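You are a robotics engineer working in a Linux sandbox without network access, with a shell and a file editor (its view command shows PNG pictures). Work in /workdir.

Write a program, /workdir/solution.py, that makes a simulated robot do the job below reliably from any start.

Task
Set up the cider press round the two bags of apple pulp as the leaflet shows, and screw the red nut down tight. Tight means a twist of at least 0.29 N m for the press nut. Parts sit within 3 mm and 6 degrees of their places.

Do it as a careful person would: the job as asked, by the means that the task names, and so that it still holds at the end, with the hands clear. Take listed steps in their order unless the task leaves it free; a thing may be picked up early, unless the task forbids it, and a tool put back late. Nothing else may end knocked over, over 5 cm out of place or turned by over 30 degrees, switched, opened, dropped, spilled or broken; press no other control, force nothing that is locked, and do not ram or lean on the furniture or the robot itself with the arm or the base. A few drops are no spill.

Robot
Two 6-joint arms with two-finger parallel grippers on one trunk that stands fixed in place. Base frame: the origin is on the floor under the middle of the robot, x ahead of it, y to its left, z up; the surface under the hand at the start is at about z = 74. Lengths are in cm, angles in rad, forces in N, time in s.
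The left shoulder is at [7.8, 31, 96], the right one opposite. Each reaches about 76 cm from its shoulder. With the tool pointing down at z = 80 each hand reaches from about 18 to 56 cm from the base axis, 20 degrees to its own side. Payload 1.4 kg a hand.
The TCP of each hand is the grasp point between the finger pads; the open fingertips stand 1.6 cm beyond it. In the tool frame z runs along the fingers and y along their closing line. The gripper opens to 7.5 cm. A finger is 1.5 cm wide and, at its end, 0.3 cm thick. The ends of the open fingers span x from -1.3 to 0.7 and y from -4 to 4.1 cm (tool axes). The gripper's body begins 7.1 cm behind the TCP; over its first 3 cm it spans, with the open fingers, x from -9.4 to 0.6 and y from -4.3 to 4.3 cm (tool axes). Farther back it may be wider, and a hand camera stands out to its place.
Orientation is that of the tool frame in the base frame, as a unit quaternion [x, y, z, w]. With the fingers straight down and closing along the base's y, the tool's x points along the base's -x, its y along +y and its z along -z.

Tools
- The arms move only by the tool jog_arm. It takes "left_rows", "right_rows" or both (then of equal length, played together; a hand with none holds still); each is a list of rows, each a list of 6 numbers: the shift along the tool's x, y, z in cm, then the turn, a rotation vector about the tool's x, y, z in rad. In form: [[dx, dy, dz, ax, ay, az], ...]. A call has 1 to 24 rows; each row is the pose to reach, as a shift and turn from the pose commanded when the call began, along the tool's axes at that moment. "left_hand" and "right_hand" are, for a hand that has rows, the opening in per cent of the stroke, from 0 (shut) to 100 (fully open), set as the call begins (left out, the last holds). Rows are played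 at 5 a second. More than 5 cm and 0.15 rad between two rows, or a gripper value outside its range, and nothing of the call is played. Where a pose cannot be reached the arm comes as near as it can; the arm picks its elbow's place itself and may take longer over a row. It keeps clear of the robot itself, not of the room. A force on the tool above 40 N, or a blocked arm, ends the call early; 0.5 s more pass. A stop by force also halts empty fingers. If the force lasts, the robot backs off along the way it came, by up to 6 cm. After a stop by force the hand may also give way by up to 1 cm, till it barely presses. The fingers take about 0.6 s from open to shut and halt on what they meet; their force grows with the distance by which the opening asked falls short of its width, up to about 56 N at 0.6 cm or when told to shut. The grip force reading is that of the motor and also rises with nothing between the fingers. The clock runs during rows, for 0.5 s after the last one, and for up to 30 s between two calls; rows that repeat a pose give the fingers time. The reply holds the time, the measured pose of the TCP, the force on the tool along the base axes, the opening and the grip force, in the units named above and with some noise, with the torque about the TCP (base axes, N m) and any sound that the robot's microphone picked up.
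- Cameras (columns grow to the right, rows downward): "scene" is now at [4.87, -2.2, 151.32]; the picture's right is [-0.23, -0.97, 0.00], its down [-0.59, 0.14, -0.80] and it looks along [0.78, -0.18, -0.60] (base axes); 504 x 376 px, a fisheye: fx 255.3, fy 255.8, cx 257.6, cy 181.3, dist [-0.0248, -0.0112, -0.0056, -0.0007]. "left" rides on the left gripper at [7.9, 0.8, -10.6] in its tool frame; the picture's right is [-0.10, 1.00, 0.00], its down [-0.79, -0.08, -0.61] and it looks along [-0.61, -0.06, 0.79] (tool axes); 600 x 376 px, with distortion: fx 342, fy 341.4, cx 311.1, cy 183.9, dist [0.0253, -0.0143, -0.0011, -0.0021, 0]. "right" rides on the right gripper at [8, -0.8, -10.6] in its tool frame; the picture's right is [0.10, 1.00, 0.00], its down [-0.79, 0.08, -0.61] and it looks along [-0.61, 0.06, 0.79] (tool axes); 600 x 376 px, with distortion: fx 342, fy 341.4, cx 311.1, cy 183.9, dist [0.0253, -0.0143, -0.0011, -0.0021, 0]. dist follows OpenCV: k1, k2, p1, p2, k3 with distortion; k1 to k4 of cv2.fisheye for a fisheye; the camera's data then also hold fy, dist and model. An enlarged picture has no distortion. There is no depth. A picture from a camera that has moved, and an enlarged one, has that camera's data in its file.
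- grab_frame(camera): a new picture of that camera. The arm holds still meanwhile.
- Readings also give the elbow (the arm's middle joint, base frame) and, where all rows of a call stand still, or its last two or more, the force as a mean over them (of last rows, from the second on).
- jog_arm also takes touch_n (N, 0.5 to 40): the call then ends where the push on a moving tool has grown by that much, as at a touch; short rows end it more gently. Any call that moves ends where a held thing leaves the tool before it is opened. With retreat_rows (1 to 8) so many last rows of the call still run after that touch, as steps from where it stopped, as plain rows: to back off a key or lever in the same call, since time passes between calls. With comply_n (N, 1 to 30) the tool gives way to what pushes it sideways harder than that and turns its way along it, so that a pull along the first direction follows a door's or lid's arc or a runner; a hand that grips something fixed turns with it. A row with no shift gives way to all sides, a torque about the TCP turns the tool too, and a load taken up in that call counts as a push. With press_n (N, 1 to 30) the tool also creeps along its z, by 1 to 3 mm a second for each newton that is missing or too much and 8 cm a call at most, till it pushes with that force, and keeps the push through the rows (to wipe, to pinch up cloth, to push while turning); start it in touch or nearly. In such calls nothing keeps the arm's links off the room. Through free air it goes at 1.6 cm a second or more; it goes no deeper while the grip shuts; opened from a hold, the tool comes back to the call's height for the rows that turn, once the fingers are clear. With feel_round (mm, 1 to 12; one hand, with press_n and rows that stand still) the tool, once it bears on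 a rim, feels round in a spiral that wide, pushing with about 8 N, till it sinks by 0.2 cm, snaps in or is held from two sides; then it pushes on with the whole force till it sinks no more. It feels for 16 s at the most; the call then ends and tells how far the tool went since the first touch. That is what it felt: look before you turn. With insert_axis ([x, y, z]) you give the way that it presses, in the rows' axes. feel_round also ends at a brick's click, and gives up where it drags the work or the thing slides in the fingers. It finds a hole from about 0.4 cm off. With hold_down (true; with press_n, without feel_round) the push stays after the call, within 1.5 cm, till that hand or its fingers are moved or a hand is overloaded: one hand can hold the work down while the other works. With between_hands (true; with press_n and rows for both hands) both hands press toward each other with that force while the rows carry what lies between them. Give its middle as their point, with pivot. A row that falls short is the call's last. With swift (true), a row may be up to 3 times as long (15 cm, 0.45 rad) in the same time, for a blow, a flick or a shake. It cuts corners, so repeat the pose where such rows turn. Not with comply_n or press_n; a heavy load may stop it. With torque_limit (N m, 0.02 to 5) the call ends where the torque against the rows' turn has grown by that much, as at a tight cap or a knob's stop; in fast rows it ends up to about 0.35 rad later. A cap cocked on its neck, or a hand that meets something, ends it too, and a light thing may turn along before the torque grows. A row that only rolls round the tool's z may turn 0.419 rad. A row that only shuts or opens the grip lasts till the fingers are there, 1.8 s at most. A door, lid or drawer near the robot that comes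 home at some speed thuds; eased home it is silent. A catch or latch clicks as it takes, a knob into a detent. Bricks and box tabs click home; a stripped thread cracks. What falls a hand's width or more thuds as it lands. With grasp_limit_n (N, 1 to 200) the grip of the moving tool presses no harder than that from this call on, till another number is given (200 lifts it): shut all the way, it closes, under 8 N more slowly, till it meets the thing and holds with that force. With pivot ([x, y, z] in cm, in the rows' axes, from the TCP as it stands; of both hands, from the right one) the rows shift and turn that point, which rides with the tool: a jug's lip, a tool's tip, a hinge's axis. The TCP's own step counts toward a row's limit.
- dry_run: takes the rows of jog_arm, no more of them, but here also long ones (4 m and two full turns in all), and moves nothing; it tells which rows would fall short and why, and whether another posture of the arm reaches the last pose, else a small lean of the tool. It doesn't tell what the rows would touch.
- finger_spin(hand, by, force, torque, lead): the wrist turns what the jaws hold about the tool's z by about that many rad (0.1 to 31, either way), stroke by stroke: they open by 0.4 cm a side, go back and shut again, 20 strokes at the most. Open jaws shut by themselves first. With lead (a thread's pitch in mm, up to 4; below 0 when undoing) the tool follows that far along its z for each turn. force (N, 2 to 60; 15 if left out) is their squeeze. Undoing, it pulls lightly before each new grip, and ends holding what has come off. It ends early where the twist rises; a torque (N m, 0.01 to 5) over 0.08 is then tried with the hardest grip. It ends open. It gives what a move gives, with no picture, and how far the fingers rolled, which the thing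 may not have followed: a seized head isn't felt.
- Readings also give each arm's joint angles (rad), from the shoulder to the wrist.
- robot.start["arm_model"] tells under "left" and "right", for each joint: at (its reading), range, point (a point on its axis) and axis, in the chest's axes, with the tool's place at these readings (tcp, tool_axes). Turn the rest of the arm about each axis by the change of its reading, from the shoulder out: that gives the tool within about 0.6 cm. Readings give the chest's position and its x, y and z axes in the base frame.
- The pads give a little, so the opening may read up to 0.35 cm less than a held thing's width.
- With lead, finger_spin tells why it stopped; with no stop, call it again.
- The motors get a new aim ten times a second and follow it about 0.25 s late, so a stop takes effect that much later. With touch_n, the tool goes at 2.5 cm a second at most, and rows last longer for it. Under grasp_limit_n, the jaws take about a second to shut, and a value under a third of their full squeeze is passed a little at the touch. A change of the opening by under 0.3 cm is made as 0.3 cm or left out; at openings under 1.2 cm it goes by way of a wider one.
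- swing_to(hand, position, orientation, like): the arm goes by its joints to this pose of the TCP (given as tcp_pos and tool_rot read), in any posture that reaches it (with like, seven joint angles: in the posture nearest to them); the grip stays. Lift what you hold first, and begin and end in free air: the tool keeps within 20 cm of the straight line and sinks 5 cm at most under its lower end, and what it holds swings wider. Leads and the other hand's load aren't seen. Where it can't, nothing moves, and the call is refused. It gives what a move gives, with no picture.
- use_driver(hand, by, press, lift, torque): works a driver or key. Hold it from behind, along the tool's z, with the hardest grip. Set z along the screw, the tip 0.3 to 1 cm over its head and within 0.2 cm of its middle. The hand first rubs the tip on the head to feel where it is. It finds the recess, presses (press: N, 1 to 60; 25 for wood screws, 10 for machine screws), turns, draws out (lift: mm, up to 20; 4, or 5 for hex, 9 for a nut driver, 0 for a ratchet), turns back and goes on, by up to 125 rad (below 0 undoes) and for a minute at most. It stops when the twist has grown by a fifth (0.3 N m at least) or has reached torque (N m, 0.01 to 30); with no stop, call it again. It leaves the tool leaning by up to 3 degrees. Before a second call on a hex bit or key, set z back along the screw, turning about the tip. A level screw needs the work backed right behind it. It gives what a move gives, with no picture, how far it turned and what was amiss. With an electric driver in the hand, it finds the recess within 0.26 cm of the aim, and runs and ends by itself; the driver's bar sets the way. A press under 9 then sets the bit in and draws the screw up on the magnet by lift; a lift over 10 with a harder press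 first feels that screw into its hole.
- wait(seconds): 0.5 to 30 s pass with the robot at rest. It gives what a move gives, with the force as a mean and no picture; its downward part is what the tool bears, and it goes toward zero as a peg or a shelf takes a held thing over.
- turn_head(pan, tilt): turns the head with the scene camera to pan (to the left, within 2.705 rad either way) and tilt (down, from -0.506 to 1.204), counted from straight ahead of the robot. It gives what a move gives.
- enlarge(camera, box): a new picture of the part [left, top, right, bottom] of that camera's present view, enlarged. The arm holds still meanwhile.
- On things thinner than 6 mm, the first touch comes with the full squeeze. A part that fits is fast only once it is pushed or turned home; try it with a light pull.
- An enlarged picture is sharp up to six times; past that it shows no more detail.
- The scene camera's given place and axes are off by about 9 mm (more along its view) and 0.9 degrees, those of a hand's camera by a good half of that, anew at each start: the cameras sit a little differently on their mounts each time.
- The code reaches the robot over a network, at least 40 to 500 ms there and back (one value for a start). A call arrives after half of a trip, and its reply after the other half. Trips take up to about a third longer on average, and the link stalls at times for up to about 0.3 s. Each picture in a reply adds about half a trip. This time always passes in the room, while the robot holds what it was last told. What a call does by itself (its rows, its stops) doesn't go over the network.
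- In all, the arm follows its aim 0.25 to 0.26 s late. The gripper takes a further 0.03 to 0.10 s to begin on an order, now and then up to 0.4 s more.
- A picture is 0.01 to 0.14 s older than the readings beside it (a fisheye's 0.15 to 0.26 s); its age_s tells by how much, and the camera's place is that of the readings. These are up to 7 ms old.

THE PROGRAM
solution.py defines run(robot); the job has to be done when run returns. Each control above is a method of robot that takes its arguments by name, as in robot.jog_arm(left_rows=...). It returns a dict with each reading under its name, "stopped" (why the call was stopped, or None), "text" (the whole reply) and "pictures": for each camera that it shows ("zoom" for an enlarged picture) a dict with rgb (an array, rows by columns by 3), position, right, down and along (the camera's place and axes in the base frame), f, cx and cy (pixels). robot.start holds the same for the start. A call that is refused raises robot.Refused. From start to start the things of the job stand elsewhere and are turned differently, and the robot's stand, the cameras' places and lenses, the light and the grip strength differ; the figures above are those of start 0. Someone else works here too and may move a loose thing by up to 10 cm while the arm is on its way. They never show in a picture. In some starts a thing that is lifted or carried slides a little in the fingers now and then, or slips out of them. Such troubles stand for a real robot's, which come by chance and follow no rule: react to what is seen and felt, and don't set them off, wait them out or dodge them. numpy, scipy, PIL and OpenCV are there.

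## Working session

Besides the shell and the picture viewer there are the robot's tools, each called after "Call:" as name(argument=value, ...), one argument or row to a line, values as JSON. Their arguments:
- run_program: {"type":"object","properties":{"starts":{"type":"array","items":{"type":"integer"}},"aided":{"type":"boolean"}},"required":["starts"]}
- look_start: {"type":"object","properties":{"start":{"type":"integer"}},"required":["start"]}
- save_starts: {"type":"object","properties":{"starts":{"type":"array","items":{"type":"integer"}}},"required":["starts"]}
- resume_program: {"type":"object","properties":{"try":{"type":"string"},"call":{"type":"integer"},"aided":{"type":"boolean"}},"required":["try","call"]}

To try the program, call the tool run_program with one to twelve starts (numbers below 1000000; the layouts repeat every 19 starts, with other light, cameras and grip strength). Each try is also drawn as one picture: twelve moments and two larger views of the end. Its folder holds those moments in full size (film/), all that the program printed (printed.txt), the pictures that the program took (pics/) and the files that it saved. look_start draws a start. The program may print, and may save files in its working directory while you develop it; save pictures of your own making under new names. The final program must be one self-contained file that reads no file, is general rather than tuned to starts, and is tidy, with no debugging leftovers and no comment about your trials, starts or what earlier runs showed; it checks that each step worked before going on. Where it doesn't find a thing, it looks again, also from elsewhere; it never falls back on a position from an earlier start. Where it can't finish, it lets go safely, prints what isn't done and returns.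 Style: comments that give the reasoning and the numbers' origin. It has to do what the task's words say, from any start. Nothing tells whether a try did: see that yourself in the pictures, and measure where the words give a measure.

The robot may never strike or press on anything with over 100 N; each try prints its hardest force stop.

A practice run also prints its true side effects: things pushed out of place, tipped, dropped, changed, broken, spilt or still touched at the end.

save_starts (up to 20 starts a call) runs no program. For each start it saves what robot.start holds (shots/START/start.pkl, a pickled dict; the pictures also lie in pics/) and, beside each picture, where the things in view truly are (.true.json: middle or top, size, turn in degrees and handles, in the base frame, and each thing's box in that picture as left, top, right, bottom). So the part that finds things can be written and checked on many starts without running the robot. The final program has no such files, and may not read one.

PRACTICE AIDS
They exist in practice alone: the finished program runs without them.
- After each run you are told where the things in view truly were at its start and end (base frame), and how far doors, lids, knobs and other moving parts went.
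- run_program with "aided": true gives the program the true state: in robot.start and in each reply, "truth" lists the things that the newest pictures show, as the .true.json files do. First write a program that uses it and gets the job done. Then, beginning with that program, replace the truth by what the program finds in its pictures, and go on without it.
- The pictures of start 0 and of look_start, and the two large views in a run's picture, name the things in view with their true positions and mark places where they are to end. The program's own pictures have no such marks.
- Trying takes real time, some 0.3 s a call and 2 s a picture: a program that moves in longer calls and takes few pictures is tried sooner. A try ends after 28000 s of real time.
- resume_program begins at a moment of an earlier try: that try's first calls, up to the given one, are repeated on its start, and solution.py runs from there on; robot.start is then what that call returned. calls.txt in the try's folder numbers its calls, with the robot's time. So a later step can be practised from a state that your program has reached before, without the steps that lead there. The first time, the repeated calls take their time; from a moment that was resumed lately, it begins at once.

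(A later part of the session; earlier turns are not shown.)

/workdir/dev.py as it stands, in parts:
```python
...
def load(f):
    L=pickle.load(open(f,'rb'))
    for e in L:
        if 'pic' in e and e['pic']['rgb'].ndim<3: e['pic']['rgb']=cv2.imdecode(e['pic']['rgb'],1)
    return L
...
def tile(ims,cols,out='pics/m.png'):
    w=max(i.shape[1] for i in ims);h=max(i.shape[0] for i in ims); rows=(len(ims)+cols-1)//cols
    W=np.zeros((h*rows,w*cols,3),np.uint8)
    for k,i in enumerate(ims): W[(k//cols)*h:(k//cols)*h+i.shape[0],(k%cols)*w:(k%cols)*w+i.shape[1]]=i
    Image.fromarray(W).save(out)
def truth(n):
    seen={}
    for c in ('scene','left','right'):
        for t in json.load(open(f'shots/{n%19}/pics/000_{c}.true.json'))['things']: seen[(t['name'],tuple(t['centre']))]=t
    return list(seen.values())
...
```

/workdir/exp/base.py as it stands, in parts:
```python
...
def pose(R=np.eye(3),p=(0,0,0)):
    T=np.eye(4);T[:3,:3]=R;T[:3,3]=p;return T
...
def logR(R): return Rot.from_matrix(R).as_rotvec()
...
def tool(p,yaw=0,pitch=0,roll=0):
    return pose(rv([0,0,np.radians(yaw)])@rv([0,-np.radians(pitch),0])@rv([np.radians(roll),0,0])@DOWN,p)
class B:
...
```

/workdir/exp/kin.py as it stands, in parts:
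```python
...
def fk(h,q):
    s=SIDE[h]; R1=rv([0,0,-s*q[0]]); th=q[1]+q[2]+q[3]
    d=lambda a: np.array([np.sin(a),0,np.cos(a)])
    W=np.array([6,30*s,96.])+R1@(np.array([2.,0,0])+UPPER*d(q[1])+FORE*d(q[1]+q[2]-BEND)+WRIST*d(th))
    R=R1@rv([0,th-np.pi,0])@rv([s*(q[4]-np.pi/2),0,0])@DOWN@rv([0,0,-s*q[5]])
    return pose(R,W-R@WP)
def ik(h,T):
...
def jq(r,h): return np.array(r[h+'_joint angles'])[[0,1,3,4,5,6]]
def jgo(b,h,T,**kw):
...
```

Call:
run_program(
  starts=[19,22,23,26,27,29,31,33,34,36,28],
  aided=true,
)

```text
start 19: the program ran to its end; ended at 18 s after 25 calls; force stops 0; side effects: none; picture: runs/009_start19/film.png
truly, at the start (base frame, cm): press pan middle [51.5, -9.8, 83.8], turned -87.0 degrees; oak stave middle [48.7, 15.8, 78.9], turned -80.0 degrees; oak stave middle [38.9, 22.2, 78.9], turned 156.0 degrees; oak stave middle [50.9, 21.5, 78.9], turned -156.0 degrees; oak stave middle [44.1, 19.5, 78.9], turned 100.0 degrees; oak stave middle [69.3, 1.8, 78.5], turned -50.0 degrees; oak stave middle [40.5, 11.0, 78.9], turned -90.0 degrees; oak stave middle [46.5, 11.0, 78.9], turned -90.0 degrees; oak stave middle [52.5, 11.0, 78.9], turned -90.0 degrees; oak stave middle [58.5, 11.0, 78.9], turned -90.0 degrees; oak stave middle [64.5, 11.0, 78.9], turned -90.0 degrees; basket hoop middle [59.3, -42.5, 75.3], turned -90.0 degrees; pulp bag middle [60.1, 29.7, 77.6], turned 14.0 degrees; half board middle [46.6, -45.2, 76.1], turned -90.0 degrees; press block middle [39.5, -31.0, 75.9], turned 0.0 degrees; pulp bag middle [45.0, 28.0, 77.6], turned 0.0 degrees
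truly, at the end (base frame, cm): press pan middle [51.5, -9.8, 83.8], turned -87.0 degrees; oak stave middle [48.7, 15.8, 78.9], turned -80.0 degrees; oak stave middle [38.9, 22.2, 78.9], turned 156.0 degrees; oak stave middle [50.9, 21.5, 78.9], turned -156.0 degrees; oak stave middle [44.1, 19.5, 78.9], turned 100.0 degrees; oak stave middle [69.3, 1.8, 78.5], turned -50.0 degrees; oak stave middle [40.5, 11.0, 78.9], turned -90.0 degrees; oak stave middle [46.5, 11.0, 78.9], turned -90.0 degrees; oak stave middle [52.5, 11.0, 78.9], turned -90.0 degrees; oak stave middle [58.5, 11.0, 78.9], turned -90.0 degrees; oak stave middle [64.5, 11.0, 78.9], turned -90.0 degrees; basket hoop middle [59.3, -42.5, 75.3], turned -90.0 degrees; pulp bag middle [60.1, 29.7, 77.6], turned 14.0 degrees; half board middle [46.6, -45.2, 76.1], turned -90.0 degrees; press block middle [39.5, -31.0, 75.9], turned 0.0 degrees; pulp bag middle [45.0, 28.0, 77.6], turned 0.0 degrees

start 22: the program ran to its end; ended at 29 s after 34 calls; force stops 1, the hardest at 40 N; side effects: none; picture: runs/009_start22/film.png
truly, at the start (base frame, cm): press pan middle [56.7, 0.0, 83.8], turned -94.0 degrees; oak stave middle [44.4, 25.4, 78.9], turned -15.0 degrees; oak stave middle [40.6, 37.7, 78.9], turned 47.0 degrees; oak stave middle [38.1, 30.6, 78.9], turned 68.0 degrees; oak stave middle [58.5, 28.0, 78.9], turned -90.0 degrees; oak stave middle [64.5, 28.0, 78.9], turned -90.0 degrees; oak stave middle [43.5, 20.2, 78.9], turned -91.0 degrees; oak stave middle [46.5, 21.0, 78.9], turned -90.0 degrees; oak stave middle [54.8, 20.8, 78.9], turned 110.0 degrees; oak stave middle [49.5, 19.5, 78.9], turned -70.0 degrees; oak stave middle [71.0, 15.3, 78.5],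 turned -177.0 degrees; basket hoop middle [59.3, -32.5, 75.3], turned -90.0 degrees; pulp bag middle [61.5, 34.4, 77.6], turned 174.0 degrees; half board middle [46.6, -35.2, 76.1], turned -90.0 degrees; press block middle [39.5, -21.0, 75.9], turned 0.0 degrees; pulp bag middle [51.3, 41.7, 77.6], turned -5.0 degrees
truly, at the end (base frame, cm): press pan middle [56.7, 0.0, 83.8], turned -94.0 degrees; oak stave middle [44.4, 25.4, 78.9], turned -15.0 degrees; oak stave middle [40.6, 37.7, 78.9], turned 47.0 degrees; oak stave middle [38.1, 30.6, 78.9], turned 68.0 degrees; oak stave middle [58.5, 28.0, 78.9], turned -90.0 degrees; oak stave middle [64.5, 28.0, 78.9], turned -90.0 degrees; oak stave middle [43.5, 20.2, 78.9], turned -91.0 degrees; oak stave middle [46.5, 21.0, 78.9], turned -90.0 degrees; oak stave middle [54.8, 20.8, 78.9], turned 110.0 degrees; oak stave middle [49.5, 19.5, 78.9], turned -70.0 degrees; oak stave middle [71.0, 15.3, 78.5], turned -177.0 degrees; basket hoop middle [59.3, -32.5, 75.3], turned -90.0 degrees; pulp bag middle [61.5, 34.4, 77.6], turned 174.0 degrees; half board middle [46.6, -35.2, 76.1], turned -90.0 degrees; press block middle [39.5, -21.0, 75.9], turned 0.0 degrees; pulp bag middle [51.3, 41.7, 77.6], turned -5.0 degrees
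l t=14.3 real 0.0 cmd [55.781 37.702 89.   ] err [5.329 0.598 0.57 ] [  2.2 -13.    0.1] F [-21.5, -2.8, -7.2] 7.5 None []
l t=15.5 real 0.9 cmd [55.781 37.702 89.   ] err [ 5.819  0.518 -3.54 ] [  1.9 -11.9   0.1] F [4.6, 0.1, -0.5] 7.5 stopped in row 2 (left hand): the force on the tool passed its limit at 40 N (the readings are from after the stop); the commanded pose is now the measured one []
l t=17.7 real 0.0 cmd [54.291 34.4   94.   ] err [ 3.949  0.47  -3.73 ] [ 1.7 -9.3 -0.1] F [5.9, 1.8, -0.8] 7.5 None []
l t=18.9 real 1.1 cmd [54.291 34.4   89.   ] err [ 5.799  0.65  -1.21 ] [  2.  -13.1  -0.1] F [1.0, 0.3, 1.4] 7.5 None []
l t=20.7 real 0.0 cmd [44.697 41.7   94.   ] err [ 4.263  0.29  -4.51 ] [  2.3 -10.8   0.3] F [0.0, -0.4, 0.1] 7.5 None []
l t=21.9 real 0.8 cmd [44.697 41.7   89.   ] err [ 5.403  0.56  -3.65 ] [  2.5 -11.6   0.3] F [0.0, -0.1, -0.4] 7.5 None []
l t=23.9 real 0.0 cmd [45.581 45.002 94.   ] err [ 4.349  0.378 -4.05 ] [  2.1 -11.1   0.4] F [3.0, 0.7, -0.8] 7.5 None []
l t=25.1 real 1.1 cmd [45.581 45.002 89.   ] err [ 5.289  0.618 -3.47 ] [  2.2 -11.6   0.3] F [0.4, 0.1, -0.9] 7.5 None []
l t=27.4 real 0.0 cmd [44.091 41.7   94.   ] err [ 4.389  0.22  -4.59 ] [  1.8 -11.1  -0. ] F [3.3, 1.7, 0.3] 7.5 None []
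l t=28.6 real 0.9 cmd [44.091 41.7   89.   ] err [ 5.369  0.63  -3.9  ] [  2.  -11.8   0. ] F [-0.5, 0.8, 0.4] 7.5 None []

start 23: the program ran to its end; ended at 8 s after 16 calls; force stops 0; side effects: none; picture: runs/009_start23/film.png
truly, at the start (base frame, cm): press pan middle [37.0, -4.5, 83.8], turned -90.0 degrees; oak stave middle [35.2, 34.0, 78.9], turned -93.0 degrees; oak stave middle [22.2, 20.7, 78.9], turned 83.0 degrees; oak stave middle [34.1, 29.3, 78.9], turned -163.0 degrees; oak stave middle [42.2, 19.9, 78.9], turned 8.0 degrees; oak stave middle [46.7, 22.7, 78.9], turned -99.0 degrees; oak stave middle [25.5, 16.0, 78.9], turned -90.0 degrees; oak stave middle [33.4, 18.6, 78.9], turned 135.0 degrees; oak stave middle [37.5, 16.0, 78.9], turned -90.0 degrees; oak stave middle [43.5, 16.0, 78.9], turned -90.0 degrees; oak stave middle [55.6, 6.5, 78.5], turned 25.0 degrees; basket hoop middle [44.3, -37.5, 75.3], turned -90.0 degrees; pulp bag middle [44.7, 35.4, 77.6], turned -30.0 degrees; half board middle [31.6, -40.2, 76.1], turned -90.0 degrees; press block middle [24.5, -26.0, 75.9], turned 0.0 degrees; pulp bag middle [25.0, 32.4, 77.6], turned 76.0 degrees
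truly, at the end (base frame, cm): press pan middle [37.0, -4.5, 83.8], turned -90.0 degrees; oak stave middle [35.2, 34.0, 78.9], turned -93.0 degrees; oak stave middle [22.2, 20.7, 78.9], turned 83.0 degrees; oak stave middle [34.1, 29.3, 78.9], turned -163.0 degrees; oak stave middle [42.2, 19.9, 78.9], turned 8.0 degrees; oak stave middle [46.7, 22.7, 78.9], turned -99.0 degrees; oak stave middle [25.5, 16.0, 78.9], turned -90.0 degrees; oak stave middle [33.4, 18.6, 78.9], turned 135.0 degrees; oak stave middle [37.5, 16.0, 78.9], turned -90.0 degrees; oak stave middle [43.5, 16.0, 78.9], turned -90.0 degrees; oak stave middle [55.6, 6.5, 78.5], turned 25.0 degrees; basket hoop middle [44.3, -37.5, 75.3], turned -90.0 degrees; pulp bag middle [44.7, 35.4, 77.6], turned -30.0 degrees; half board middle [31.6, -40.2, 76.1], turned -90.0 degrees; press block middle [24.5, -26.0, 75.9], turned 0.0 degrees; pulp bag middle [25.0, 32.4, 77.6], turned 76.0 degrees

start 26: the program ran to its end; ended at 24 s after 25 calls; force stops 0; side effects: none; picture: runs/009_start26/film.png
truly, at the start (base frame, cm): press pan middle [46.0, -14.6, 83.8], turned -88.0 degrees; oak stave middle [50.1, 30.4, 78.5], turned -176.0 degrees; oak stave middle [41.5, 13.0, 78.9], turned -90.0 degrees; oak stave middle [50.2, 13.6, 78.9], turned -81.0 degrees; oak stave middle [53.5, 13.0, 78.9], turned -90.0 degrees; oak stave middle [66.1, -2.9, 78.5], turned -91.0 degrees; oak stave middle [32.8, 5.5, 78.9], turned 131.0 degrees; oak stave middle [41.5, 6.0, 78.9], turned -90.0 degrees; oak stave middle [46.9, 9.4, 78.9], turned -175.0 degrees; oak stave middle [53.5, 6.0, 78.9], turned -90.0 degrees; oak stave middle [62.4, 12.6, 78.9], turned -71.0 degrees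; basket hoop middle [54.3, -47.5, 75.3], turned -90.0 degrees; pulp bag middle [55.0, 23.0, 77.6], turned 0.0 degrees; half board middle [41.6, -50.2, 76.1], turned -90.0 degrees; press block middle [34.5, -36.0, 75.9], turned 0.0 degrees; pulp bag middle [42.0, 23.7, 77.6], turned 0.0 degrees
truly, at the end (base frame, cm): press pan middle [46.0, -14.6, 83.8], turned -88.0 degrees; oak stave middle [50.1, 30.4, 78.5], turned -176.0 degrees; oak stave middle [41.5, 13.0, 78.9], turned -90.0 degrees; oak stave middle [50.2, 13.6, 78.9], turned -81.0 degrees; oak stave middle [53.5, 13.0, 78.9], turned -90.0 degrees; oak stave middle [66.1, -2.9, 78.5], turned -91.0 degrees; oak stave middle [32.8, 5.5, 78.9], turned 131.0 degrees; oak stave middle [41.5, 6.0, 78.9], turned -90.0 degrees; oak stave middle [46.9, 9.4, 78.9], turned -175.0 degrees; oak stave middle [53.5, 6.0, 78.9], turned -90.0 degrees; oak stave middle [62.4, 12.6, 78.9], turned -71.0 degrees; basket hoop middle [54.3, -47.5, 75.3], turned -90.0 degrees; pulp bag middle [55.0, 23.0, 77.6], turned 0.0 degrees; half board middle [41.6, -50.2, 76.1], turned -90.0 degrees; press block middle [34.5, -36.0, 75.9], turned 0.0 degrees; pulp bag middle [42.0, 23.7, 77.6], turned 0.0 degrees

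start 27: the program ran to its end; ended at 25 s after 25 calls; force stops 0; side effects: none; picture: runs/009_start27/film.png
truly, at the start (base frame, cm): press pan middle [39.7, -0.9, 83.8], turned -90.0 degrees; oak stave middle [24.8, 30.4, 78.9], turned 176.0 degrees; oak stave middle [40.8, 31.0, 78.9], turned 72.0 degrees; oak stave middle [41.9, 41.4, 78.9], turned 8.0 degrees; oak stave middle [34.4, 28.5, 78.9], turned 107.0 degrees; oak stave middle [46.5, 25.2, 78.9], turned -88.0 degrees; oak stave middle [25.2, 20.4, 78.9], turned -91.0 degrees; oak stave middle [31.2, 20.2, 78.9], turned -91.0 degrees; oak stave middle [37.2, 20.1, 78.9], turned -91.0 degrees; oak stave middle [43.2, 19.9, 78.9], turned -91.0 degrees; oak stave middle [62.2, 13.1, 78.5], turned -37.0 degrees; basket hoop middle [44.3, -32.5, 75.3], turned -90.0 degrees; pulp bag middle [51.1, 37.4, 77.6], turned -82.0 degrees; half board middle [31.6, -35.2, 76.1], turned -90.0 degrees; press block middle [24.5, -21.0, 75.9], turned 0.0 degrees; pulp bag middle [28.1, 37.6, 77.6], turned 36.0 degrees
truly, at the end (base frame, cm): press pan middle [39.7, -0.9, 83.8], turned -90.0 degrees; oak stave middle [24.8, 30.4, 78.9], turned 176.0 degrees; oak stave middle [40.8, 31.0, 78.9], turned 72.0 degrees; oak stave middle [41.9, 41.4, 78.9], turned 8.0 degrees; oak stave middle [34.4, 28.5, 78.9], turned 107.0 degrees; oak stave middle [46.5, 25.2, 78.9], turned -88.0 degrees; oak stave middle [25.2, 20.4, 78.9], turned -91.0 degrees; oak stave middle [31.2, 20.2, 78.9], turned -91.0 degrees; oak stave middle [37.2, 20.1, 78.9], turned -91.0 degrees; oak stave middle [43.2, 19.9, 78.9], turned -91.0 degrees; oak stave middle [62.2, 13.1, 78.5], turned -37.0 degrees;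 basket hoop middle [44.3, -32.5, 75.3], turned -90.0 degrees; pulp bag middle [51.1, 37.4, 77.6], turned -82.0 degrees; half board middle [31.6, -35.2, 76.1], turned -90.0 degrees; press block middle [24.5, -21.0, 75.9], turned 0.0 degrees; pulp bag middle [28.1, 37.6, 77.6], turned 36.0 degrees

start 29: the program ran to its end; ended at 20 s after 25 calls; force stops 0; side effects: none; picture: runs/009_start29/film.png
truly, at the start (base frame, cm): press pan middle [53.2, -6.0, 83.8], turned -90.0 degrees; oak stave middle [42.3, 26.4, 78.9], turned 153.0 degrees; oak stave middle [30.3, 31.0, 78.5], turned -86.0 degrees; oak stave middle [47.5, 23.0, 78.9], turned -90.0 degrees; oak stave middle [53.5, 23.0, 78.9], turned -90.0 degrees; oak stave middle [56.2, 23.5, 78.9], turned -93.0 degrees; oak stave middle [50.5, 13.9, 78.9], turned 74.0 degrees; oak stave middle [39.2, 19.2, 78.9], turned 167.0 degrees; oak stave middle [46.4, 13.1, 78.9], turned 156.0 degrees; oak stave middle [53.5, 16.0, 78.9], turned -90.0 degrees; oak stave middle [61.5, 13.1, 78.9], turned -164.0 degrees; basket hoop middle [54.3, -37.5, 75.3], turned -90.0 degrees; pulp bag middle [53.4, 32.8, 77.6], turned 99.0 degrees; half board middle [41.6, -40.2, 76.1], turned -90.0 degrees; press block middle [33.2, -24.2, 75.9], turned 172.0 degrees; pulp bag middle [40.0, 33.0, 77.6], turned 0.0 degrees
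truly, at the end (base frame, cm): press pan middle [53.2, -6.0, 83.8], turned -90.0 degrees; oak stave middle [42.3, 26.4, 78.9], turned 153.0 degrees; oak stave middle [30.3, 31.0, 78.5], turned -86.0 degrees; oak stave middle [47.5, 23.0, 78.9], turned -90.0 degrees; oak stave middle [53.5, 23.0, 78.9], turned -90.0 degrees; oak stave middle [56.2, 23.5, 78.9], turned -93.0 degrees; oak stave middle [50.5, 13.9, 78.9], turned 74.0 degrees; oak stave middle [39.2, 19.2, 78.9], turned 167.0 degrees; oak stave middle [46.4, 13.1, 78.9], turned 156.0 degrees; oak stave middle [53.5, 16.0, 78.9], turned -90.0 degrees; oak stave middle [61.5, 13.1, 78.9], turned -164.0 degrees; basket hoop middle [54.3, -37.5, 75.3], turned -90.0 degrees; pulp bag middle [53.4, 32.8, 77.6], turned 99.0 degrees; half board middle [41.6, -40.2, 76.1], turned -90.0 degrees; press block middle [33.2, -24.2, 75.9], turned 172.0 degrees; pulp bag middle [40.0, 33.0, 77.6], turned 0.0 degrees

start 31: the program ran to its end; ended at 24 s after 25 calls; force stops 0; side effects: none; picture: runs/009_start31/film.png
truly, at the start (base frame, cm): press pan middle [36.4, -11.0, 83.8], turned -90.0 degrees; oak stave middle [22.4, 15.3, 78.9], turned 105.0 degrees; oak stave middle [39.8, 16.8, 78.9], turned -78.0 degrees; oak stave middle [28.2, 18.9, 78.9], turned 67.0 degrees; oak stave middle [39.6, 33.2, 78.9], turned 176.0 degrees; oak stave middle [54.6, 1.2, 78.5], turned 49.0 degrees; oak stave middle [40.5, 11.9, 78.9], turned -85.0 degrees; oak stave middle [31.5, 11.0, 78.9], turned -90.0 degrees; oak stave middle [37.5, 11.0, 78.9], turned -90.0 degrees; oak stave middle [43.5, 11.0, 78.9], turned -90.0 degrees; oak stave middle [44.8, 14.9, 78.9], turned 173.0 degrees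; basket hoop middle [44.3, -42.5, 75.3], turned -90.0 degrees; pulp bag middle [49.1, 28.4, 77.6], turned -144.0 degrees; half board middle [31.6, -45.2, 76.1], turned -90.0 degrees; press block middle [24.5, -31.0, 75.9], turned 0.0 degrees; pulp bag middle [26.9, 27.8, 77.6], turned 16.0 degrees
truly, at the end (base frame, cm): press pan middle [36.4, -11.0, 83.8], turned -90.0 degrees; oak stave middle [22.4, 15.3, 78.9], turned 105.0 degrees; oak stave middle [39.8, 16.8, 78.9], turned -78.0 degrees; oak stave middle [28.2, 18.9, 78.9], turned 67.0 degrees; oak stave middle [39.6, 33.2, 78.9], turned 176.0 degrees; oak stave middle [54.6, 1.2, 78.5], turned 49.0 degrees; oak stave middle [40.5, 11.9, 78.9], turned -85.0 degrees; oak stave middle [31.5, 11.0, 78.9], turned -90.0 degrees; oak stave middle [37.5, 11.0, 78.9], turned -90.0 degrees; oak stave middle [43.5, 11.0, 78.9], turned -90.0 degrees; oak stave middle [44.8, 14.9, 78.9], turned 173.0 degrees; basket hoop middle [44.3, -42.5, 75.3], turned -90.0 degrees; pulp bag middle [49.1, 28.4, 77.6], turned -144.0 degrees; half board middle [31.6, -45.2, 76.1], turned -90.0 degrees; press block middle [24.5, -31.0, 75.9], turned 0.0 degrees; pulp bag middle [26.9, 27.8, 77.6], turned 16.0 degrees

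start 33: the program ran to its end; ended at 19 s after 25 calls; force stops 0; side effects: none; picture: runs/009_start33/film.png
truly, at the start (base frame, cm): press pan middle [39.0, 1.0, 83.8], turned -90.0 degrees; oak stave middle [40.6, 36.5, 78.9], turned -72.0 degrees; oak stave middle [25.7, 33.9, 78.9], turned 140.0 degrees; oak stave middle [32.1, 33.6, 78.9], turned 0.0 degrees; oak stave middle [38.1, 32.3, 78.9], turned -8.0 degrees; oak stave middle [49.5, 28.0, 78.9], turned -90.0 degrees; oak stave middle [25.5, 21.0, 78.9], turned -90.0 degrees; oak stave middle [40.0, 22.6, 78.9], turned 91.0 degrees; oak stave middle [35.8, 14.7, 78.5], turned 137.0 degrees; oak stave middle [43.5, 21.0, 78.9], turned -90.0 degrees; oak stave middle [55.2, 12.0, 78.5], turned -170.0 degrees; basket hoop middle [44.3, -30.4, 75.3], turned -87.0 degrees; pulp bag middle [49.3, 38.1, 77.6], turned -61.0 degrees; half board middle [31.8, -33.9, 76.1], turned -87.0 degrees; press block middle [23.9, -20.1, 75.9], turned 3.0 degrees; pulp bag middle [29.9, 39.6, 77.6], turned 4.0 degrees
truly, at the end (base frame, cm): press pan middle [39.0, 1.0, 83.8], turned -90.0 degrees; oak stave middle [40.6, 36.5, 78.9], turned -72.0 degrees; oak stave middle [25.7, 33.9, 78.9], turned 140.0 degrees; oak stave middle [32.1, 33.6, 78.9], turned 0.0 degrees; oak stave middle [38.1, 32.3, 78.9], turned -8.0 degrees; oak stave middle [49.5, 28.0, 78.9], turned -90.0 degrees; oak stave middle [25.5, 21.0, 78.9], turned -90.0 degrees; oak stave middle [40.0, 22.6, 78.9], turned 91.0 degrees; oak stave middle [35.8, 14.7, 78.5], turned 137.0 degrees; oak stave middle [43.5, 21.0, 78.9], turned -90.0 degrees; oak stave middle [55.2, 12.0, 78.5], turned -170.0 degrees; basket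 hoop middle [44.3, -30.4, 75.3], turned -87.0 degrees; pulp bag middle [49.3, 38.1, 77.6], turned -61.0 degrees; half board middle [31.8, -33.9, 76.1], turned -87.0 degrees; press block middle [23.9, -20.1, 75.9], turned 3.0 degrees; pulp bag middle [29.9, 39.6, 77.6], turned 4.0 degrees

start 34: the program ran to its end; ended at 14 s after 16 calls; force stops 0; side effects: none; picture: runs/009_start34/film.png
truly, at the start (base frame, cm): press pan middle [42.1, -7.8, 83.8], turned 86.0 degrees; oak stave middle [33.0, 35.5, 75.9], turned 160.0 degrees; oak stave middle [31.5, 18.0, 78.9], turned -90.0 degrees; oak stave middle [35.6, 20.2, 78.9], turned -108.0 degrees; oak stave middle [43.4, 22.1, 78.9], turned 124.0 degrees; oak stave middle [49.5, 18.0, 78.9], turned -90.0 degrees; oak stave middle [25.5, 11.0, 78.9], turned -90.0 degrees; oak stave middle [40.0, 13.9, 78.9], turned 114.0 degrees; oak stave middle [35.6, 14.6, 78.9], turned 151.0 degrees; oak stave middle [43.5, 11.0, 78.9], turned -90.0 degrees; oak stave middle [52.7, 14.6, 78.9], turned -91.0 degrees; basket hoop middle [44.3, -42.5, 75.3], turned -90.0 degrees; pulp bag middle [45.0, 28.0, 77.6], turned 0.0 degrees; half board middle [31.6, -45.2, 76.1], turned -90.0 degrees; press block middle [24.5, -31.0, 75.9], turned 0.0 degrees; pulp bag middle [30.0, 28.0, 77.6], turned 0.0 degrees
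truly, at the end (base frame, cm): press pan middle [42.1, -7.8, 83.8], turned 86.0 degrees; oak stave middle [33.0, 35.5, 75.9], turned 160.0 degrees; oak stave middle [31.5, 18.0, 78.9], turned -90.0 degrees; oak stave middle [35.6, 20.2, 78.9], turned -108.0 degrees; oak stave middle [43.4, 22.1, 78.9], turned 124.0 degrees; oak stave middle [49.5, 18.0, 78.9], turned -90.0 degrees; oak stave middle [25.5, 11.0, 78.9], turned -90.0 degrees; oak stave middle [40.0, 13.9, 78.9], turned 114.0 degrees; oak stave middle [35.6, 14.6, 78.9], turned 151.0 degrees; oak stave middle [43.5, 11.0, 78.9], turned -90.0 degrees; oak stave middle [52.7, 14.6, 78.9], turned -91.0 degrees; basket hoop middle [44.3, -42.5, 75.3], turned -90.0 degrees; pulp bag middle [45.0, 28.0, 77.6], turned 0.0 degrees; half board middle [31.6, -45.2, 76.1], turned -90.0 degrees; press block middle [24.5, -31.0, 75.9], turned 0.0 degrees; pulp bag middle [30.0, 28.0, 77.6], turned 0.0 degrees

start 36: the program ran to its end; ended at 17 s after 25 calls; force stops 0; side effects: none; picture: runs/009_start36/film.png
truly, at the start (base frame, cm): press pan middle [40.3, -2.2, 83.8], turned -94.0 degrees; oak stave middle [45.8, 30.2, 78.9], turned -19.0 degrees; oak stave middle [35.8, 23.5, 78.9], turned -91.0 degrees; oak stave middle [44.7, 25.8, 78.9], turned -126.0 degrees; oak stave middle [36.6, 33.6, 78.9], turned 38.0 degrees; oak stave middle [53.8, 23.3, 78.9], turned -91.0 degrees; oak stave middle [29.7, 16.6, 78.9], turned -91.0 degrees; oak stave middle [35.7, 16.5, 78.9], turned -91.0 degrees; oak stave middle [43.9, 15.6, 78.9], turned 97.0 degrees; oak stave middle [47.7, 16.4, 78.9], turned -91.0 degrees; oak stave middle [65.0, 11.1, 78.5], turned 13.0 degrees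; basket hoop middle [49.6, -36.4, 75.3], turned -92.0 degrees; pulp bag middle [51.9, 36.1, 77.6], turned 171.0 degrees; half board middle [36.9, -38.7, 76.1], turned -92.0 degrees; press block middle [30.2, -24.3, 75.9], turned -2.0 degrees; pulp bag middle [28.5, 34.7, 77.6], turned 73.0 degrees
truly, at the end (base frame, cm): press pan middle [40.3, -2.2, 83.8], turned -94.0 degrees; oak stave middle [45.8, 30.2, 78.9], turned -19.0 degrees; oak stave middle [35.8, 23.5, 78.9], turned -91.0 degrees; oak stave middle [44.7, 25.8, 78.9], turned -126.0 degrees; oak stave middle [36.6, 33.6, 78.9], turned 38.0 degrees; oak stave middle [53.8, 23.3, 78.9], turned -91.0 degrees; oak stave middle [29.7, 16.6, 78.9], turned -91.0 degrees; oak stave middle [35.7, 16.5, 78.9], turned -91.0 degrees; oak stave middle [43.9, 15.6, 78.9], turned 97.0 degrees; oak stave middle [47.7, 16.4, 78.9], turned -91.0 degrees; oak stave middle [65.0, 11.1, 78.5], turned 13.0 degrees; basket hoop middle [49.6, -36.4, 75.3], turned -92.0 degrees; pulp bag middle [51.9, 36.1, 77.6], turned 171.0 degrees; half board middle [36.9, -38.7, 76.1], turned -92.0 degrees; press block middle [30.2, -24.3, 75.9], turned -2.0 degrees; pulp bag middle [28.5, 34.7, 77.6], turned 73.0 degrees

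start 28: the program ran to its end; ended at 21 s after 25 calls; force stops 0; side effects: none; picture: runs/009_start28/film.png
truly, at the start (base frame, cm): press pan middle [46.6, -3.3, 83.8], turned -86.0 degrees; oak stave middle [43.6, 24.2, 78.9], turned -101.0 degrees; oak stave middle [40.5, 24.4, 78.9], turned -91.0 degrees; oak stave middle [52.3, 28.8, 78.9], turned -7.0 degrees; oak stave middle [52.5, 24.3, 78.9], turned -91.0 degrees; oak stave middle [56.2, 21.5, 78.9], turned 104.0 degrees; oak stave middle [34.4, 17.5, 78.9], turned -91.0 degrees; oak stave middle [40.4, 17.4, 78.9], turned -91.0 degrees; oak stave middle [46.4, 17.4, 78.9], turned -91.0 degrees; oak stave middle [52.4, 17.3, 78.9], turned -91.0 degrees; oak stave middle [67.0, 11.3, 78.5], turned 6.0 degrees; basket hoop middle [54.1, -36.3, 75.3], turned -87.0 degrees; pulp bag middle [54.1, 34.3, 77.6], turned -1.0 degrees; half board middle [41.5, -39.6, 76.1], turned -87.0 degrees; press block middle [32.8, -24.7, 75.9], turned -12.0 degrees; pulp bag middle [36.0, 32.1, 77.6], turned 1.0 degrees
truly, at the end (base frame, cm): press pan middle [46.6, -3.3, 83.8], turned -86.0 degrees; oak stave middle [43.6, 24.2, 78.9], turned -101.0 degrees; oak stave middle [40.5, 24.4, 78.9], turned -91.0 degrees; oak stave middle [52.3, 28.8, 78.9], turned -7.0 degrees; oak stave middle [52.5, 24.3, 78.9], turned -91.0 degrees; oak stave middle [56.2, 21.5, 78.9], turned 104.0 degrees; oak stave middle [34.4, 17.5, 78.9], turned -91.0 degrees; oak stave middle [40.4, 17.4, 78.9], turned -91.0 degrees; oak stave middle [46.4, 17.4, 78.9], turned -91.0 degrees; oak stave middle [52.4, 17.3, 78.9], turned -91.0 degrees; oak stave middle [67.0, 11.3, 78.5], turned 6.0 degrees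; basket hoop middle [54.1, -36.3, 75.3], turned -87.0 degrees; pulp bag middle [54.1, 34.3, 77.6], turned -1.0 degrees; half board middle [41.5, -39.6, 76.1], turned -87.0 degrees; press block middle [32.8, -24.7, 75.9], turned -12.0 degrees; pulp bag middle [36.0, 32.1, 77.6], turned 1.0 degrees
```

```bash
cd /workdir; cat runs/009_start22/printed.txt | cut -c1-200 | head -8; cat runs/009_start22/calls.txt | cut -c1-150 | sed -n 14,26p; cat > /tmp/v.py <<'E'
for f in ('src/a_geom.py','src/b_view.py','dev.py'): exec(open(f).read())
L=load('runs/009_start22/log.pkl')
for e in L[11:]: print(e['cam'],e['read']['left_joint angles'])
print([t for t in truth(15) if t['name']=='oak stave' and t['centre'][2]<78])
for n in range(19):
    for t in truth(n):
        if t['tilt']>1: print(n,t['name'],t['centre'],t['tilt'])
L=load('runs/009_start34/log.pkl')
tile([e['pic']['rgb'] for e in L[1:9]]+[e['pic']['rgb'] for e in L[11:13]],4)
E
python /tmp/v.py
```

```text
l t=14.3 real 0.0 cmd [55.781 37.702 89.   ] err [5.329 0.598 0.57 ] [  2.2 -13.    0.1] F [-21.5, -2.8, -7.2] 7.5 None []
l t=15.5 real 0.9 cmd [55.781 37.702 89.   ] err [ 5.819  0.518 -3.54 ] [  1.9 -11.9   0.1] F [4.6, 0.1, -0.5] 7.5 stopped in row 2 (left hand): the force on the tool passed its limit at 40 N (the rea
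l t=17.7 real 0.0 cmd [54.291 34.4   94.   ] err [ 3.949  0.47  -3.73 ] [ 1.7 -9.3 -0.1] F [5.9, 1.8, -0.8] 7.5 None []
l t=18.9 real 1.1 cmd [54.291 34.4   89.   ] err [ 5.799  0.65  -1.21 ] [  2.  -13.1  -0.1] F [1.0, 0.3, 1.4] 7.5 None []
l t=20.7 real 0.0 cmd [44.697 41.7   94.   ] err [ 4.263  0.29  -4.51 ] [  2.3 -10.8   0.3] F [0.0, -0.4, 0.1] 7.5 None []
l t=21.9 real 0.8 cmd [44.697 41.7   89.   ] err [ 5.403  0.56  -3.65 ] [  2.5 -11.6   0.3] F [0.0, -0.1, -0.4] 7.5 None []
l t=23.9 real 0.0 cmd [45.581 45.002 94.   ] err [ 4.349  0.378 -4.05 ] [  2.1 -11.1   0.4] F [3.0, 0.7, -0.8] 7.5 None []
l t=25.1 real 1.1 cmd [45.581 45.002 89.   ] err [ 5.289  0.618 -3.47 ] [  2.2 -11.6   0.3] F [0.4, 0.1, -0.9] 7.5 None []
14 7.7 s grab_frame
15 7.9 s enlarge
16 8.0 s enlarge
17 11.3 s jog_arm
18 12.3 s jog_arm
19 12.4 s grab_frame
20 14.3 s jog_arm
21 15.5 s jog_arm
22 15.6 s grab_frame
23 17.7 s jog_arm
24 18.9 s jog_arm
25 19.0 s grab_frame
26 20.7 s jog_arm
scene [-0.806, 0.028, 0.0, 1.721, 1.391, 1.574, -0.028]
scene [-0.806, 0.028, 0.0, 1.721, 1.391, 1.574, -0.028]
left [-0.086, 0.99, 0.0, 0.712, 1.26, 1.557, -0.077]
left [-0.129, 1.159, 0.0, 0.538, 1.098, 1.471, -0.642]
left [-0.101, 0.586, 0.0, 1.669, 0.049, 1.52, -0.093]
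left [-0.267, 0.611, 0.0, 1.536, 0.621, 1.515, -0.255]
left [-0.323, 0.672, 0.0, 1.424, 0.724, 1.414, -0.827]
left [-0.33, 0.363, 0.0, 2.124, -0.141, 1.36, -0.251]
[{'name': 'oak stave', 'centre': [33.0, 35.5, 75.9], 'size': [3.5, 1.2, 9.0], 'yaw': 160.0, 'tilt': 74, 'foot_top_z': [73.9, 77.9]}]
15 oak stave [33.0, 35.5, 75.9] 74
```

View /workdir/pics/m.png

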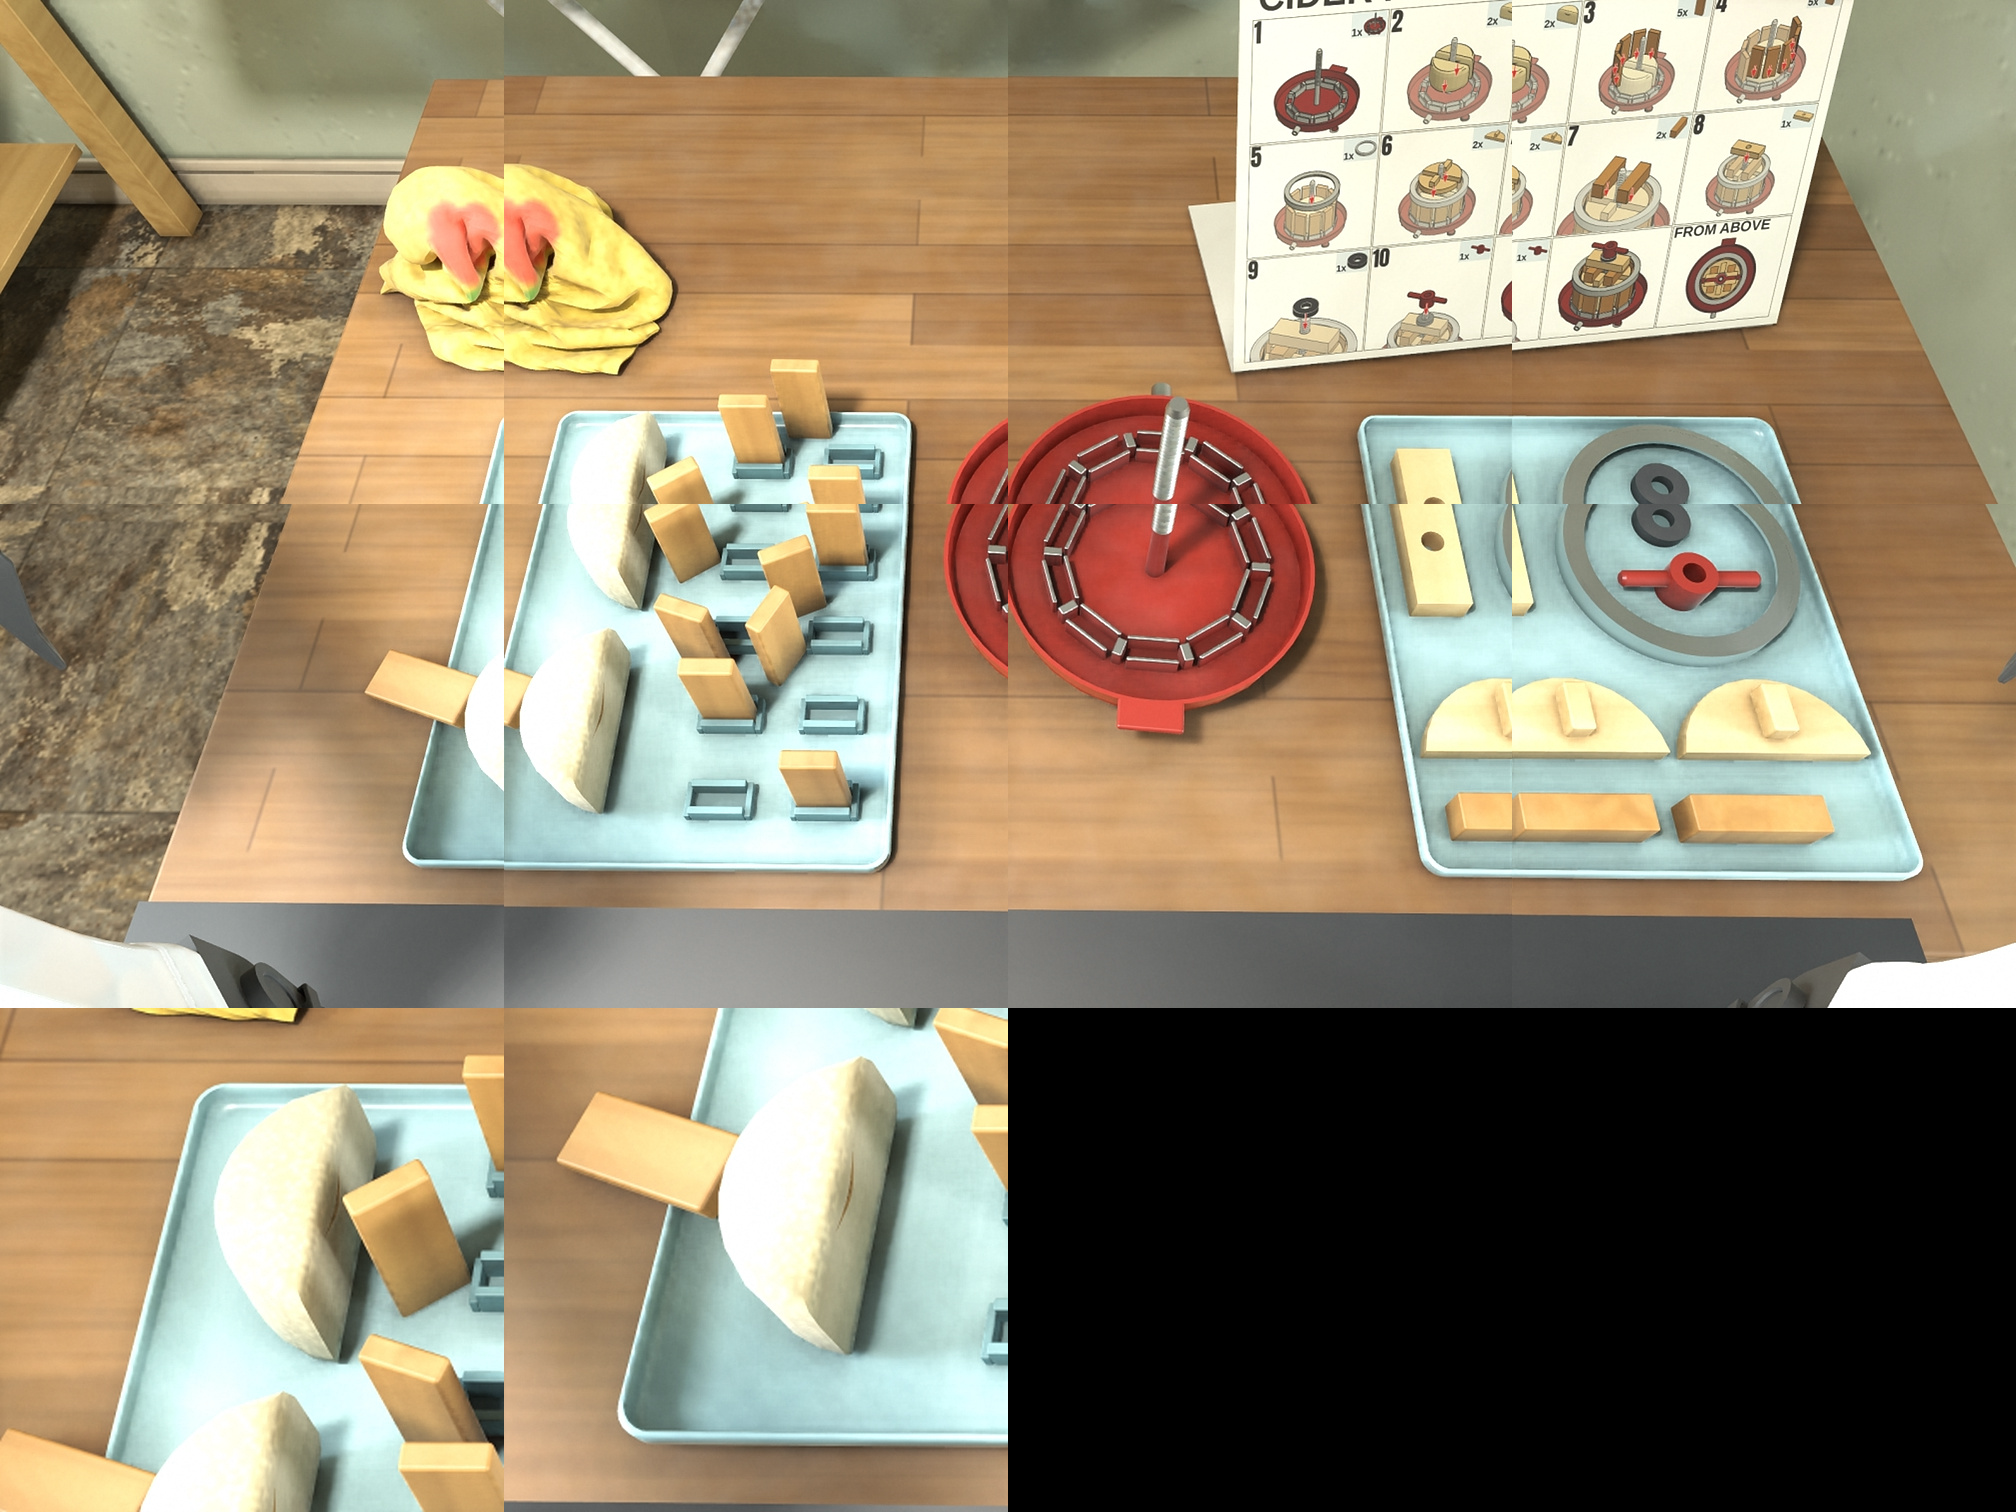

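View /workdir/runs/009_start22/film.png

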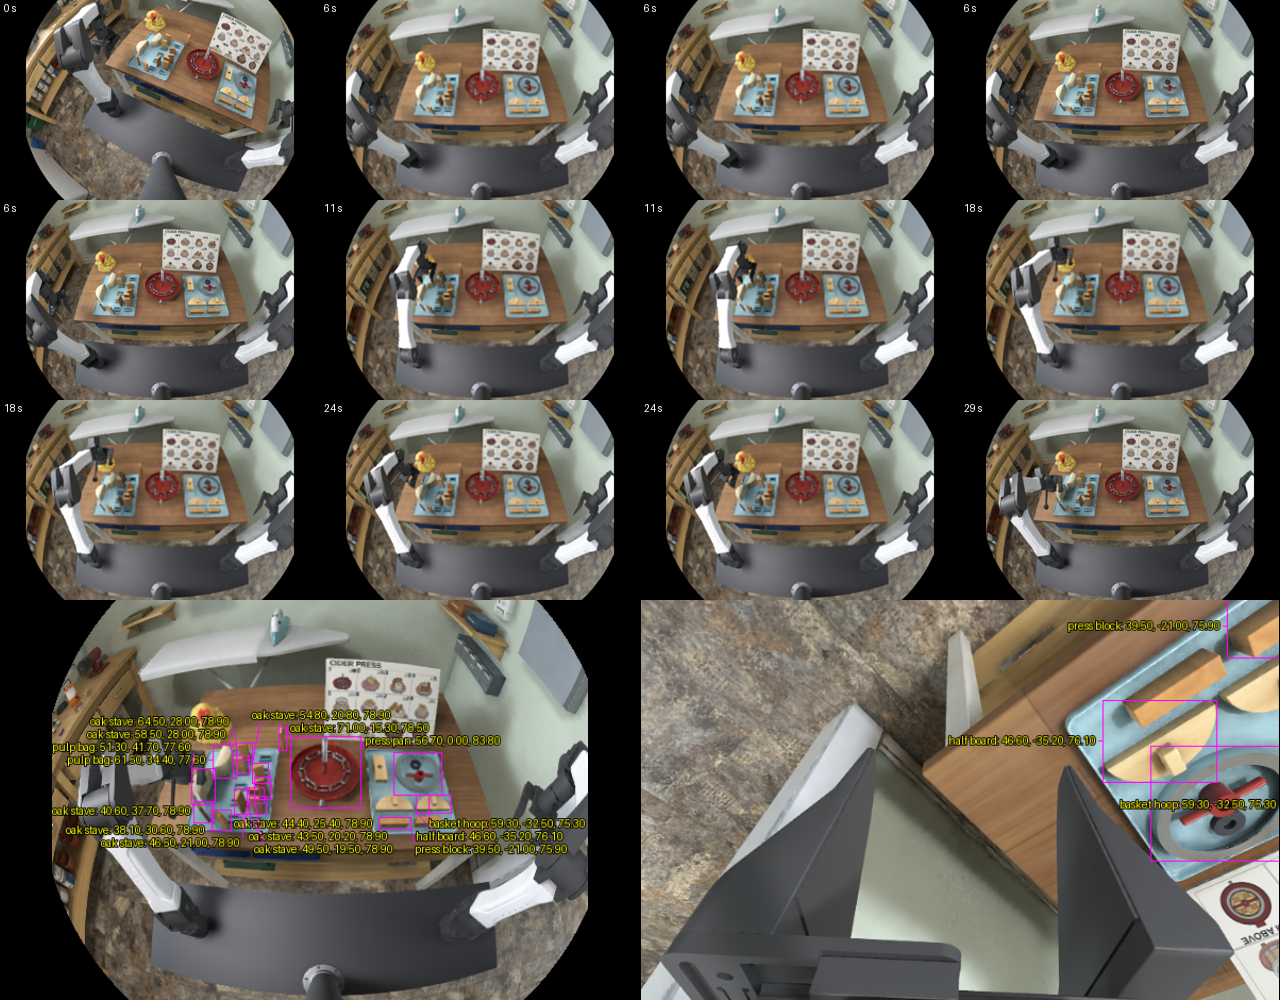

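```bash
cd /workdir; cat > exp/e6.py <<'E'
def run(robot):
    b=B(robot)
    mk=lambda yaw,pitch:(lambda T:(T.__setitem__((2,3),89),T)[1])(tool([61.5,34.4,80],yaw,pitch)@pose(p=[6,0,-4]))
    b.cmd['left']=mk(0,10)
    T=mk(-30,10); U=pose(p=[0,0,5])@T
    print(ik('left',b.cmd['left']),ik('left',T),ik('left',U))
    orig=robot.jog_arm
    class R:
        def jog_arm(s,**k):
            r=orig(**k); print(len(k['left_rows']),r['text'][:700]); return r
    b.robot=R()
    jgo(b,'left',U if ik('left',U)[1]>0.05 else T)
E
cat exp/base.py exp/kin.py exp/e6.py > solution.py
```

```text
(no output)
```

Call:
resume_program(
  try="009_start22",
  call=18,
)

```text
start 22: the program ran to its end; ended at 14 s after 1 calls; force stops 0; side effects: none; picture: runs/010_start22/film.png
truly, at the start (base frame, cm): press pan middle [56.7, 0.0, 83.8], turned -94.0 degrees; oak stave middle [44.4, 25.4, 78.9], turned -15.0 degrees; oak stave middle [40.6, 37.7, 78.9], turned 47.0 degrees; oak stave middle [38.1, 30.6, 78.9], turned 68.0 degrees; oak stave middle [58.5, 28.0, 78.9], turned -90.0 degrees; oak stave middle [64.5, 28.0, 78.9], turned -90.0 degrees; oak stave middle [43.5, 20.2, 78.9], turned -91.0 degrees; oak stave middle [46.5, 21.0, 78.9], turned -90.0 degrees; oak stave middle [54.8, 20.8, 78.9], turned 110.0 degrees; oak stave middle [49.5, 19.5, 78.9], turned -70.0 degrees; oak stave middle [71.0, 15.3, 78.5], turned -177.0 degrees; basket hoop middle [59.3, -32.5, 75.3], turned -90.0 degrees; pulp bag middle [61.5, 34.4, 77.6], turned 174.0 degrees; half board middle [46.6, -35.2, 76.1], turned -90.0 degrees; press block middle [39.5, -21.0, 75.9], turned 0.0 degrees; pulp bag middle [51.3, 41.7, 77.6], turned -5.0 degrees
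truly, at the end (base frame, cm): press pan middle [56.7, 0.0, 83.8], turned -94.0 degrees; oak stave middle [44.4, 25.4, 78.9], turned -15.0 degrees; oak stave middle [40.6, 37.7, 78.9], turned 47.0 degrees; oak stave middle [38.1, 30.6, 78.9], turned 68.0 degrees; oak stave middle [58.5, 28.0, 78.9], turned -90.0 degrees; oak stave middle [64.5, 28.0, 78.9], turned -90.0 degrees; oak stave middle [43.5, 20.2, 78.9], turned -91.0 degrees; oak stave middle [46.5, 21.0, 78.9], turned -90.0 degrees; oak stave middle [54.8, 20.8, 78.9], turned 110.0 degrees; oak stave middle [49.5, 19.5, 78.9], turned -70.0 degrees; oak stave middle [71.0, 15.3, 78.5], turned -177.0 degrees; basket hoop middle [59.3, -32.5, 75.3], turned -90.0 degrees; pulp bag middle [61.5, 34.4, 77.6], turned 174.0 degrees; half board middle [46.6, -35.2, 76.1], turned -90.0 degrees; press block middle [39.5, -21.0, 75.9], turned 0.0 degrees; pulp bag middle [51.3, 41.7, 77.6], turned -5.0 degrees
(array([-0.087,  1.002,  0.683,  1.284,  1.556, -0.086]), array(0.252)) (array([-0.136,  1.169,  0.354,  1.479,  1.464, -0.652]), array(0.057)) (array([-0.136,  1.137,  0.24 ,  1.626,  1.464, -0.652]), array(-0.143))
6 clock: 14.2
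left_tcp_pos: [60.97, 38.27, 88.11]
left_tool_rot: [0.258, 0.949, 0.02, 0.179]
left_force: [-31.5, -5.4, -11.0]
left_moment: [0.15, -0.98, 0.01]
left_gripper_width: 7.5
left_gripper_force: 0.0
left_joint angles: [-0.133, 1.131, 0.0, 0.487, 1.175, 1.471, -0.644]
left_elbow: [31.68, 33.41, 107.19]
right_tcp_pos: [22.11, -47.23, 99.91]
right_tool_rot: [0.378, 0.926, -0.002, 0.0]
right_force: [0.4, 0.2, -0.3]
right_moment: [-0.02, 0.01, 0.03]
right_gripper_width: 7.5
right_gripper_force: 0.1
right_joint angles: [-0.81, 0.03, 0.0, 1.719, 1.391, 1.574, -0.035]
right_elbow: [7.89, -32.0, 122.38]
left joints allow a turn about the tool's z of: [1.396, 0.0]
chest position: [0.0, 0.01, 95.
l t=14.2 real 0.0 cmd [55.781 37.702 89.   ] err [ 5.189  0.568 -0.89 ] [  1.9 -11.9   0.2] F [-31.5, -5.4, -11.0] 7.5 None []
```

```bash
cd /workdir; cat > exp/e6.py <<'E'
def run(robot):
    b=B(robot); b.quiet=1
    mk=lambda yaw,pitch:(lambda T:(T.__setitem__((2,3),89),T)[1])(tool([61.5,34.4,80],yaw,pitch)@pose(p=[6,0,-4]))
    b.cmd['left']=mk(0,10)
    T=mk(-30,10); D=np.linalg.inv(b.cmd['left'])@T
    print(robot.dry_run(left_rows=[np.r_[D[:3,3],logR(D[:3,:3])].tolist()])['text'][:300])
    def to(q):
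        jgo(b,'left',fk('left',np.array(q))); print(q,jq(b.r,'left')-q,b.r['left_force'],b.r['stopped'],b.r['text'].split('tilt')[-1][20:200].strip())
    b.rep=lambda *a:None
    for q in ([-0.1,0.9,0.7,1.0,1.57,0],[-0.1,1.0,0.55,1.0,1.57,0],[-0.1,1.05,0.45,1.0,1.57,0],[-0.1,1.1,0.38,1.0,1.57,0],[-0.1,1.12,0.32,1.0,1.57,0],[-0.1,0.9,0.7,1.0,1.57,0],[-0.1,0.9,0.7,1.4,1.57,0],[-0.1,0.9,0.7,1.5,1.57,0],[-0.1,0.9,0.7,1.5,1.57,-0.65]): to(q)
E
cat exp/base.py exp/kin.py exp/e6.py > solution.py
```

```text
(no output)
```

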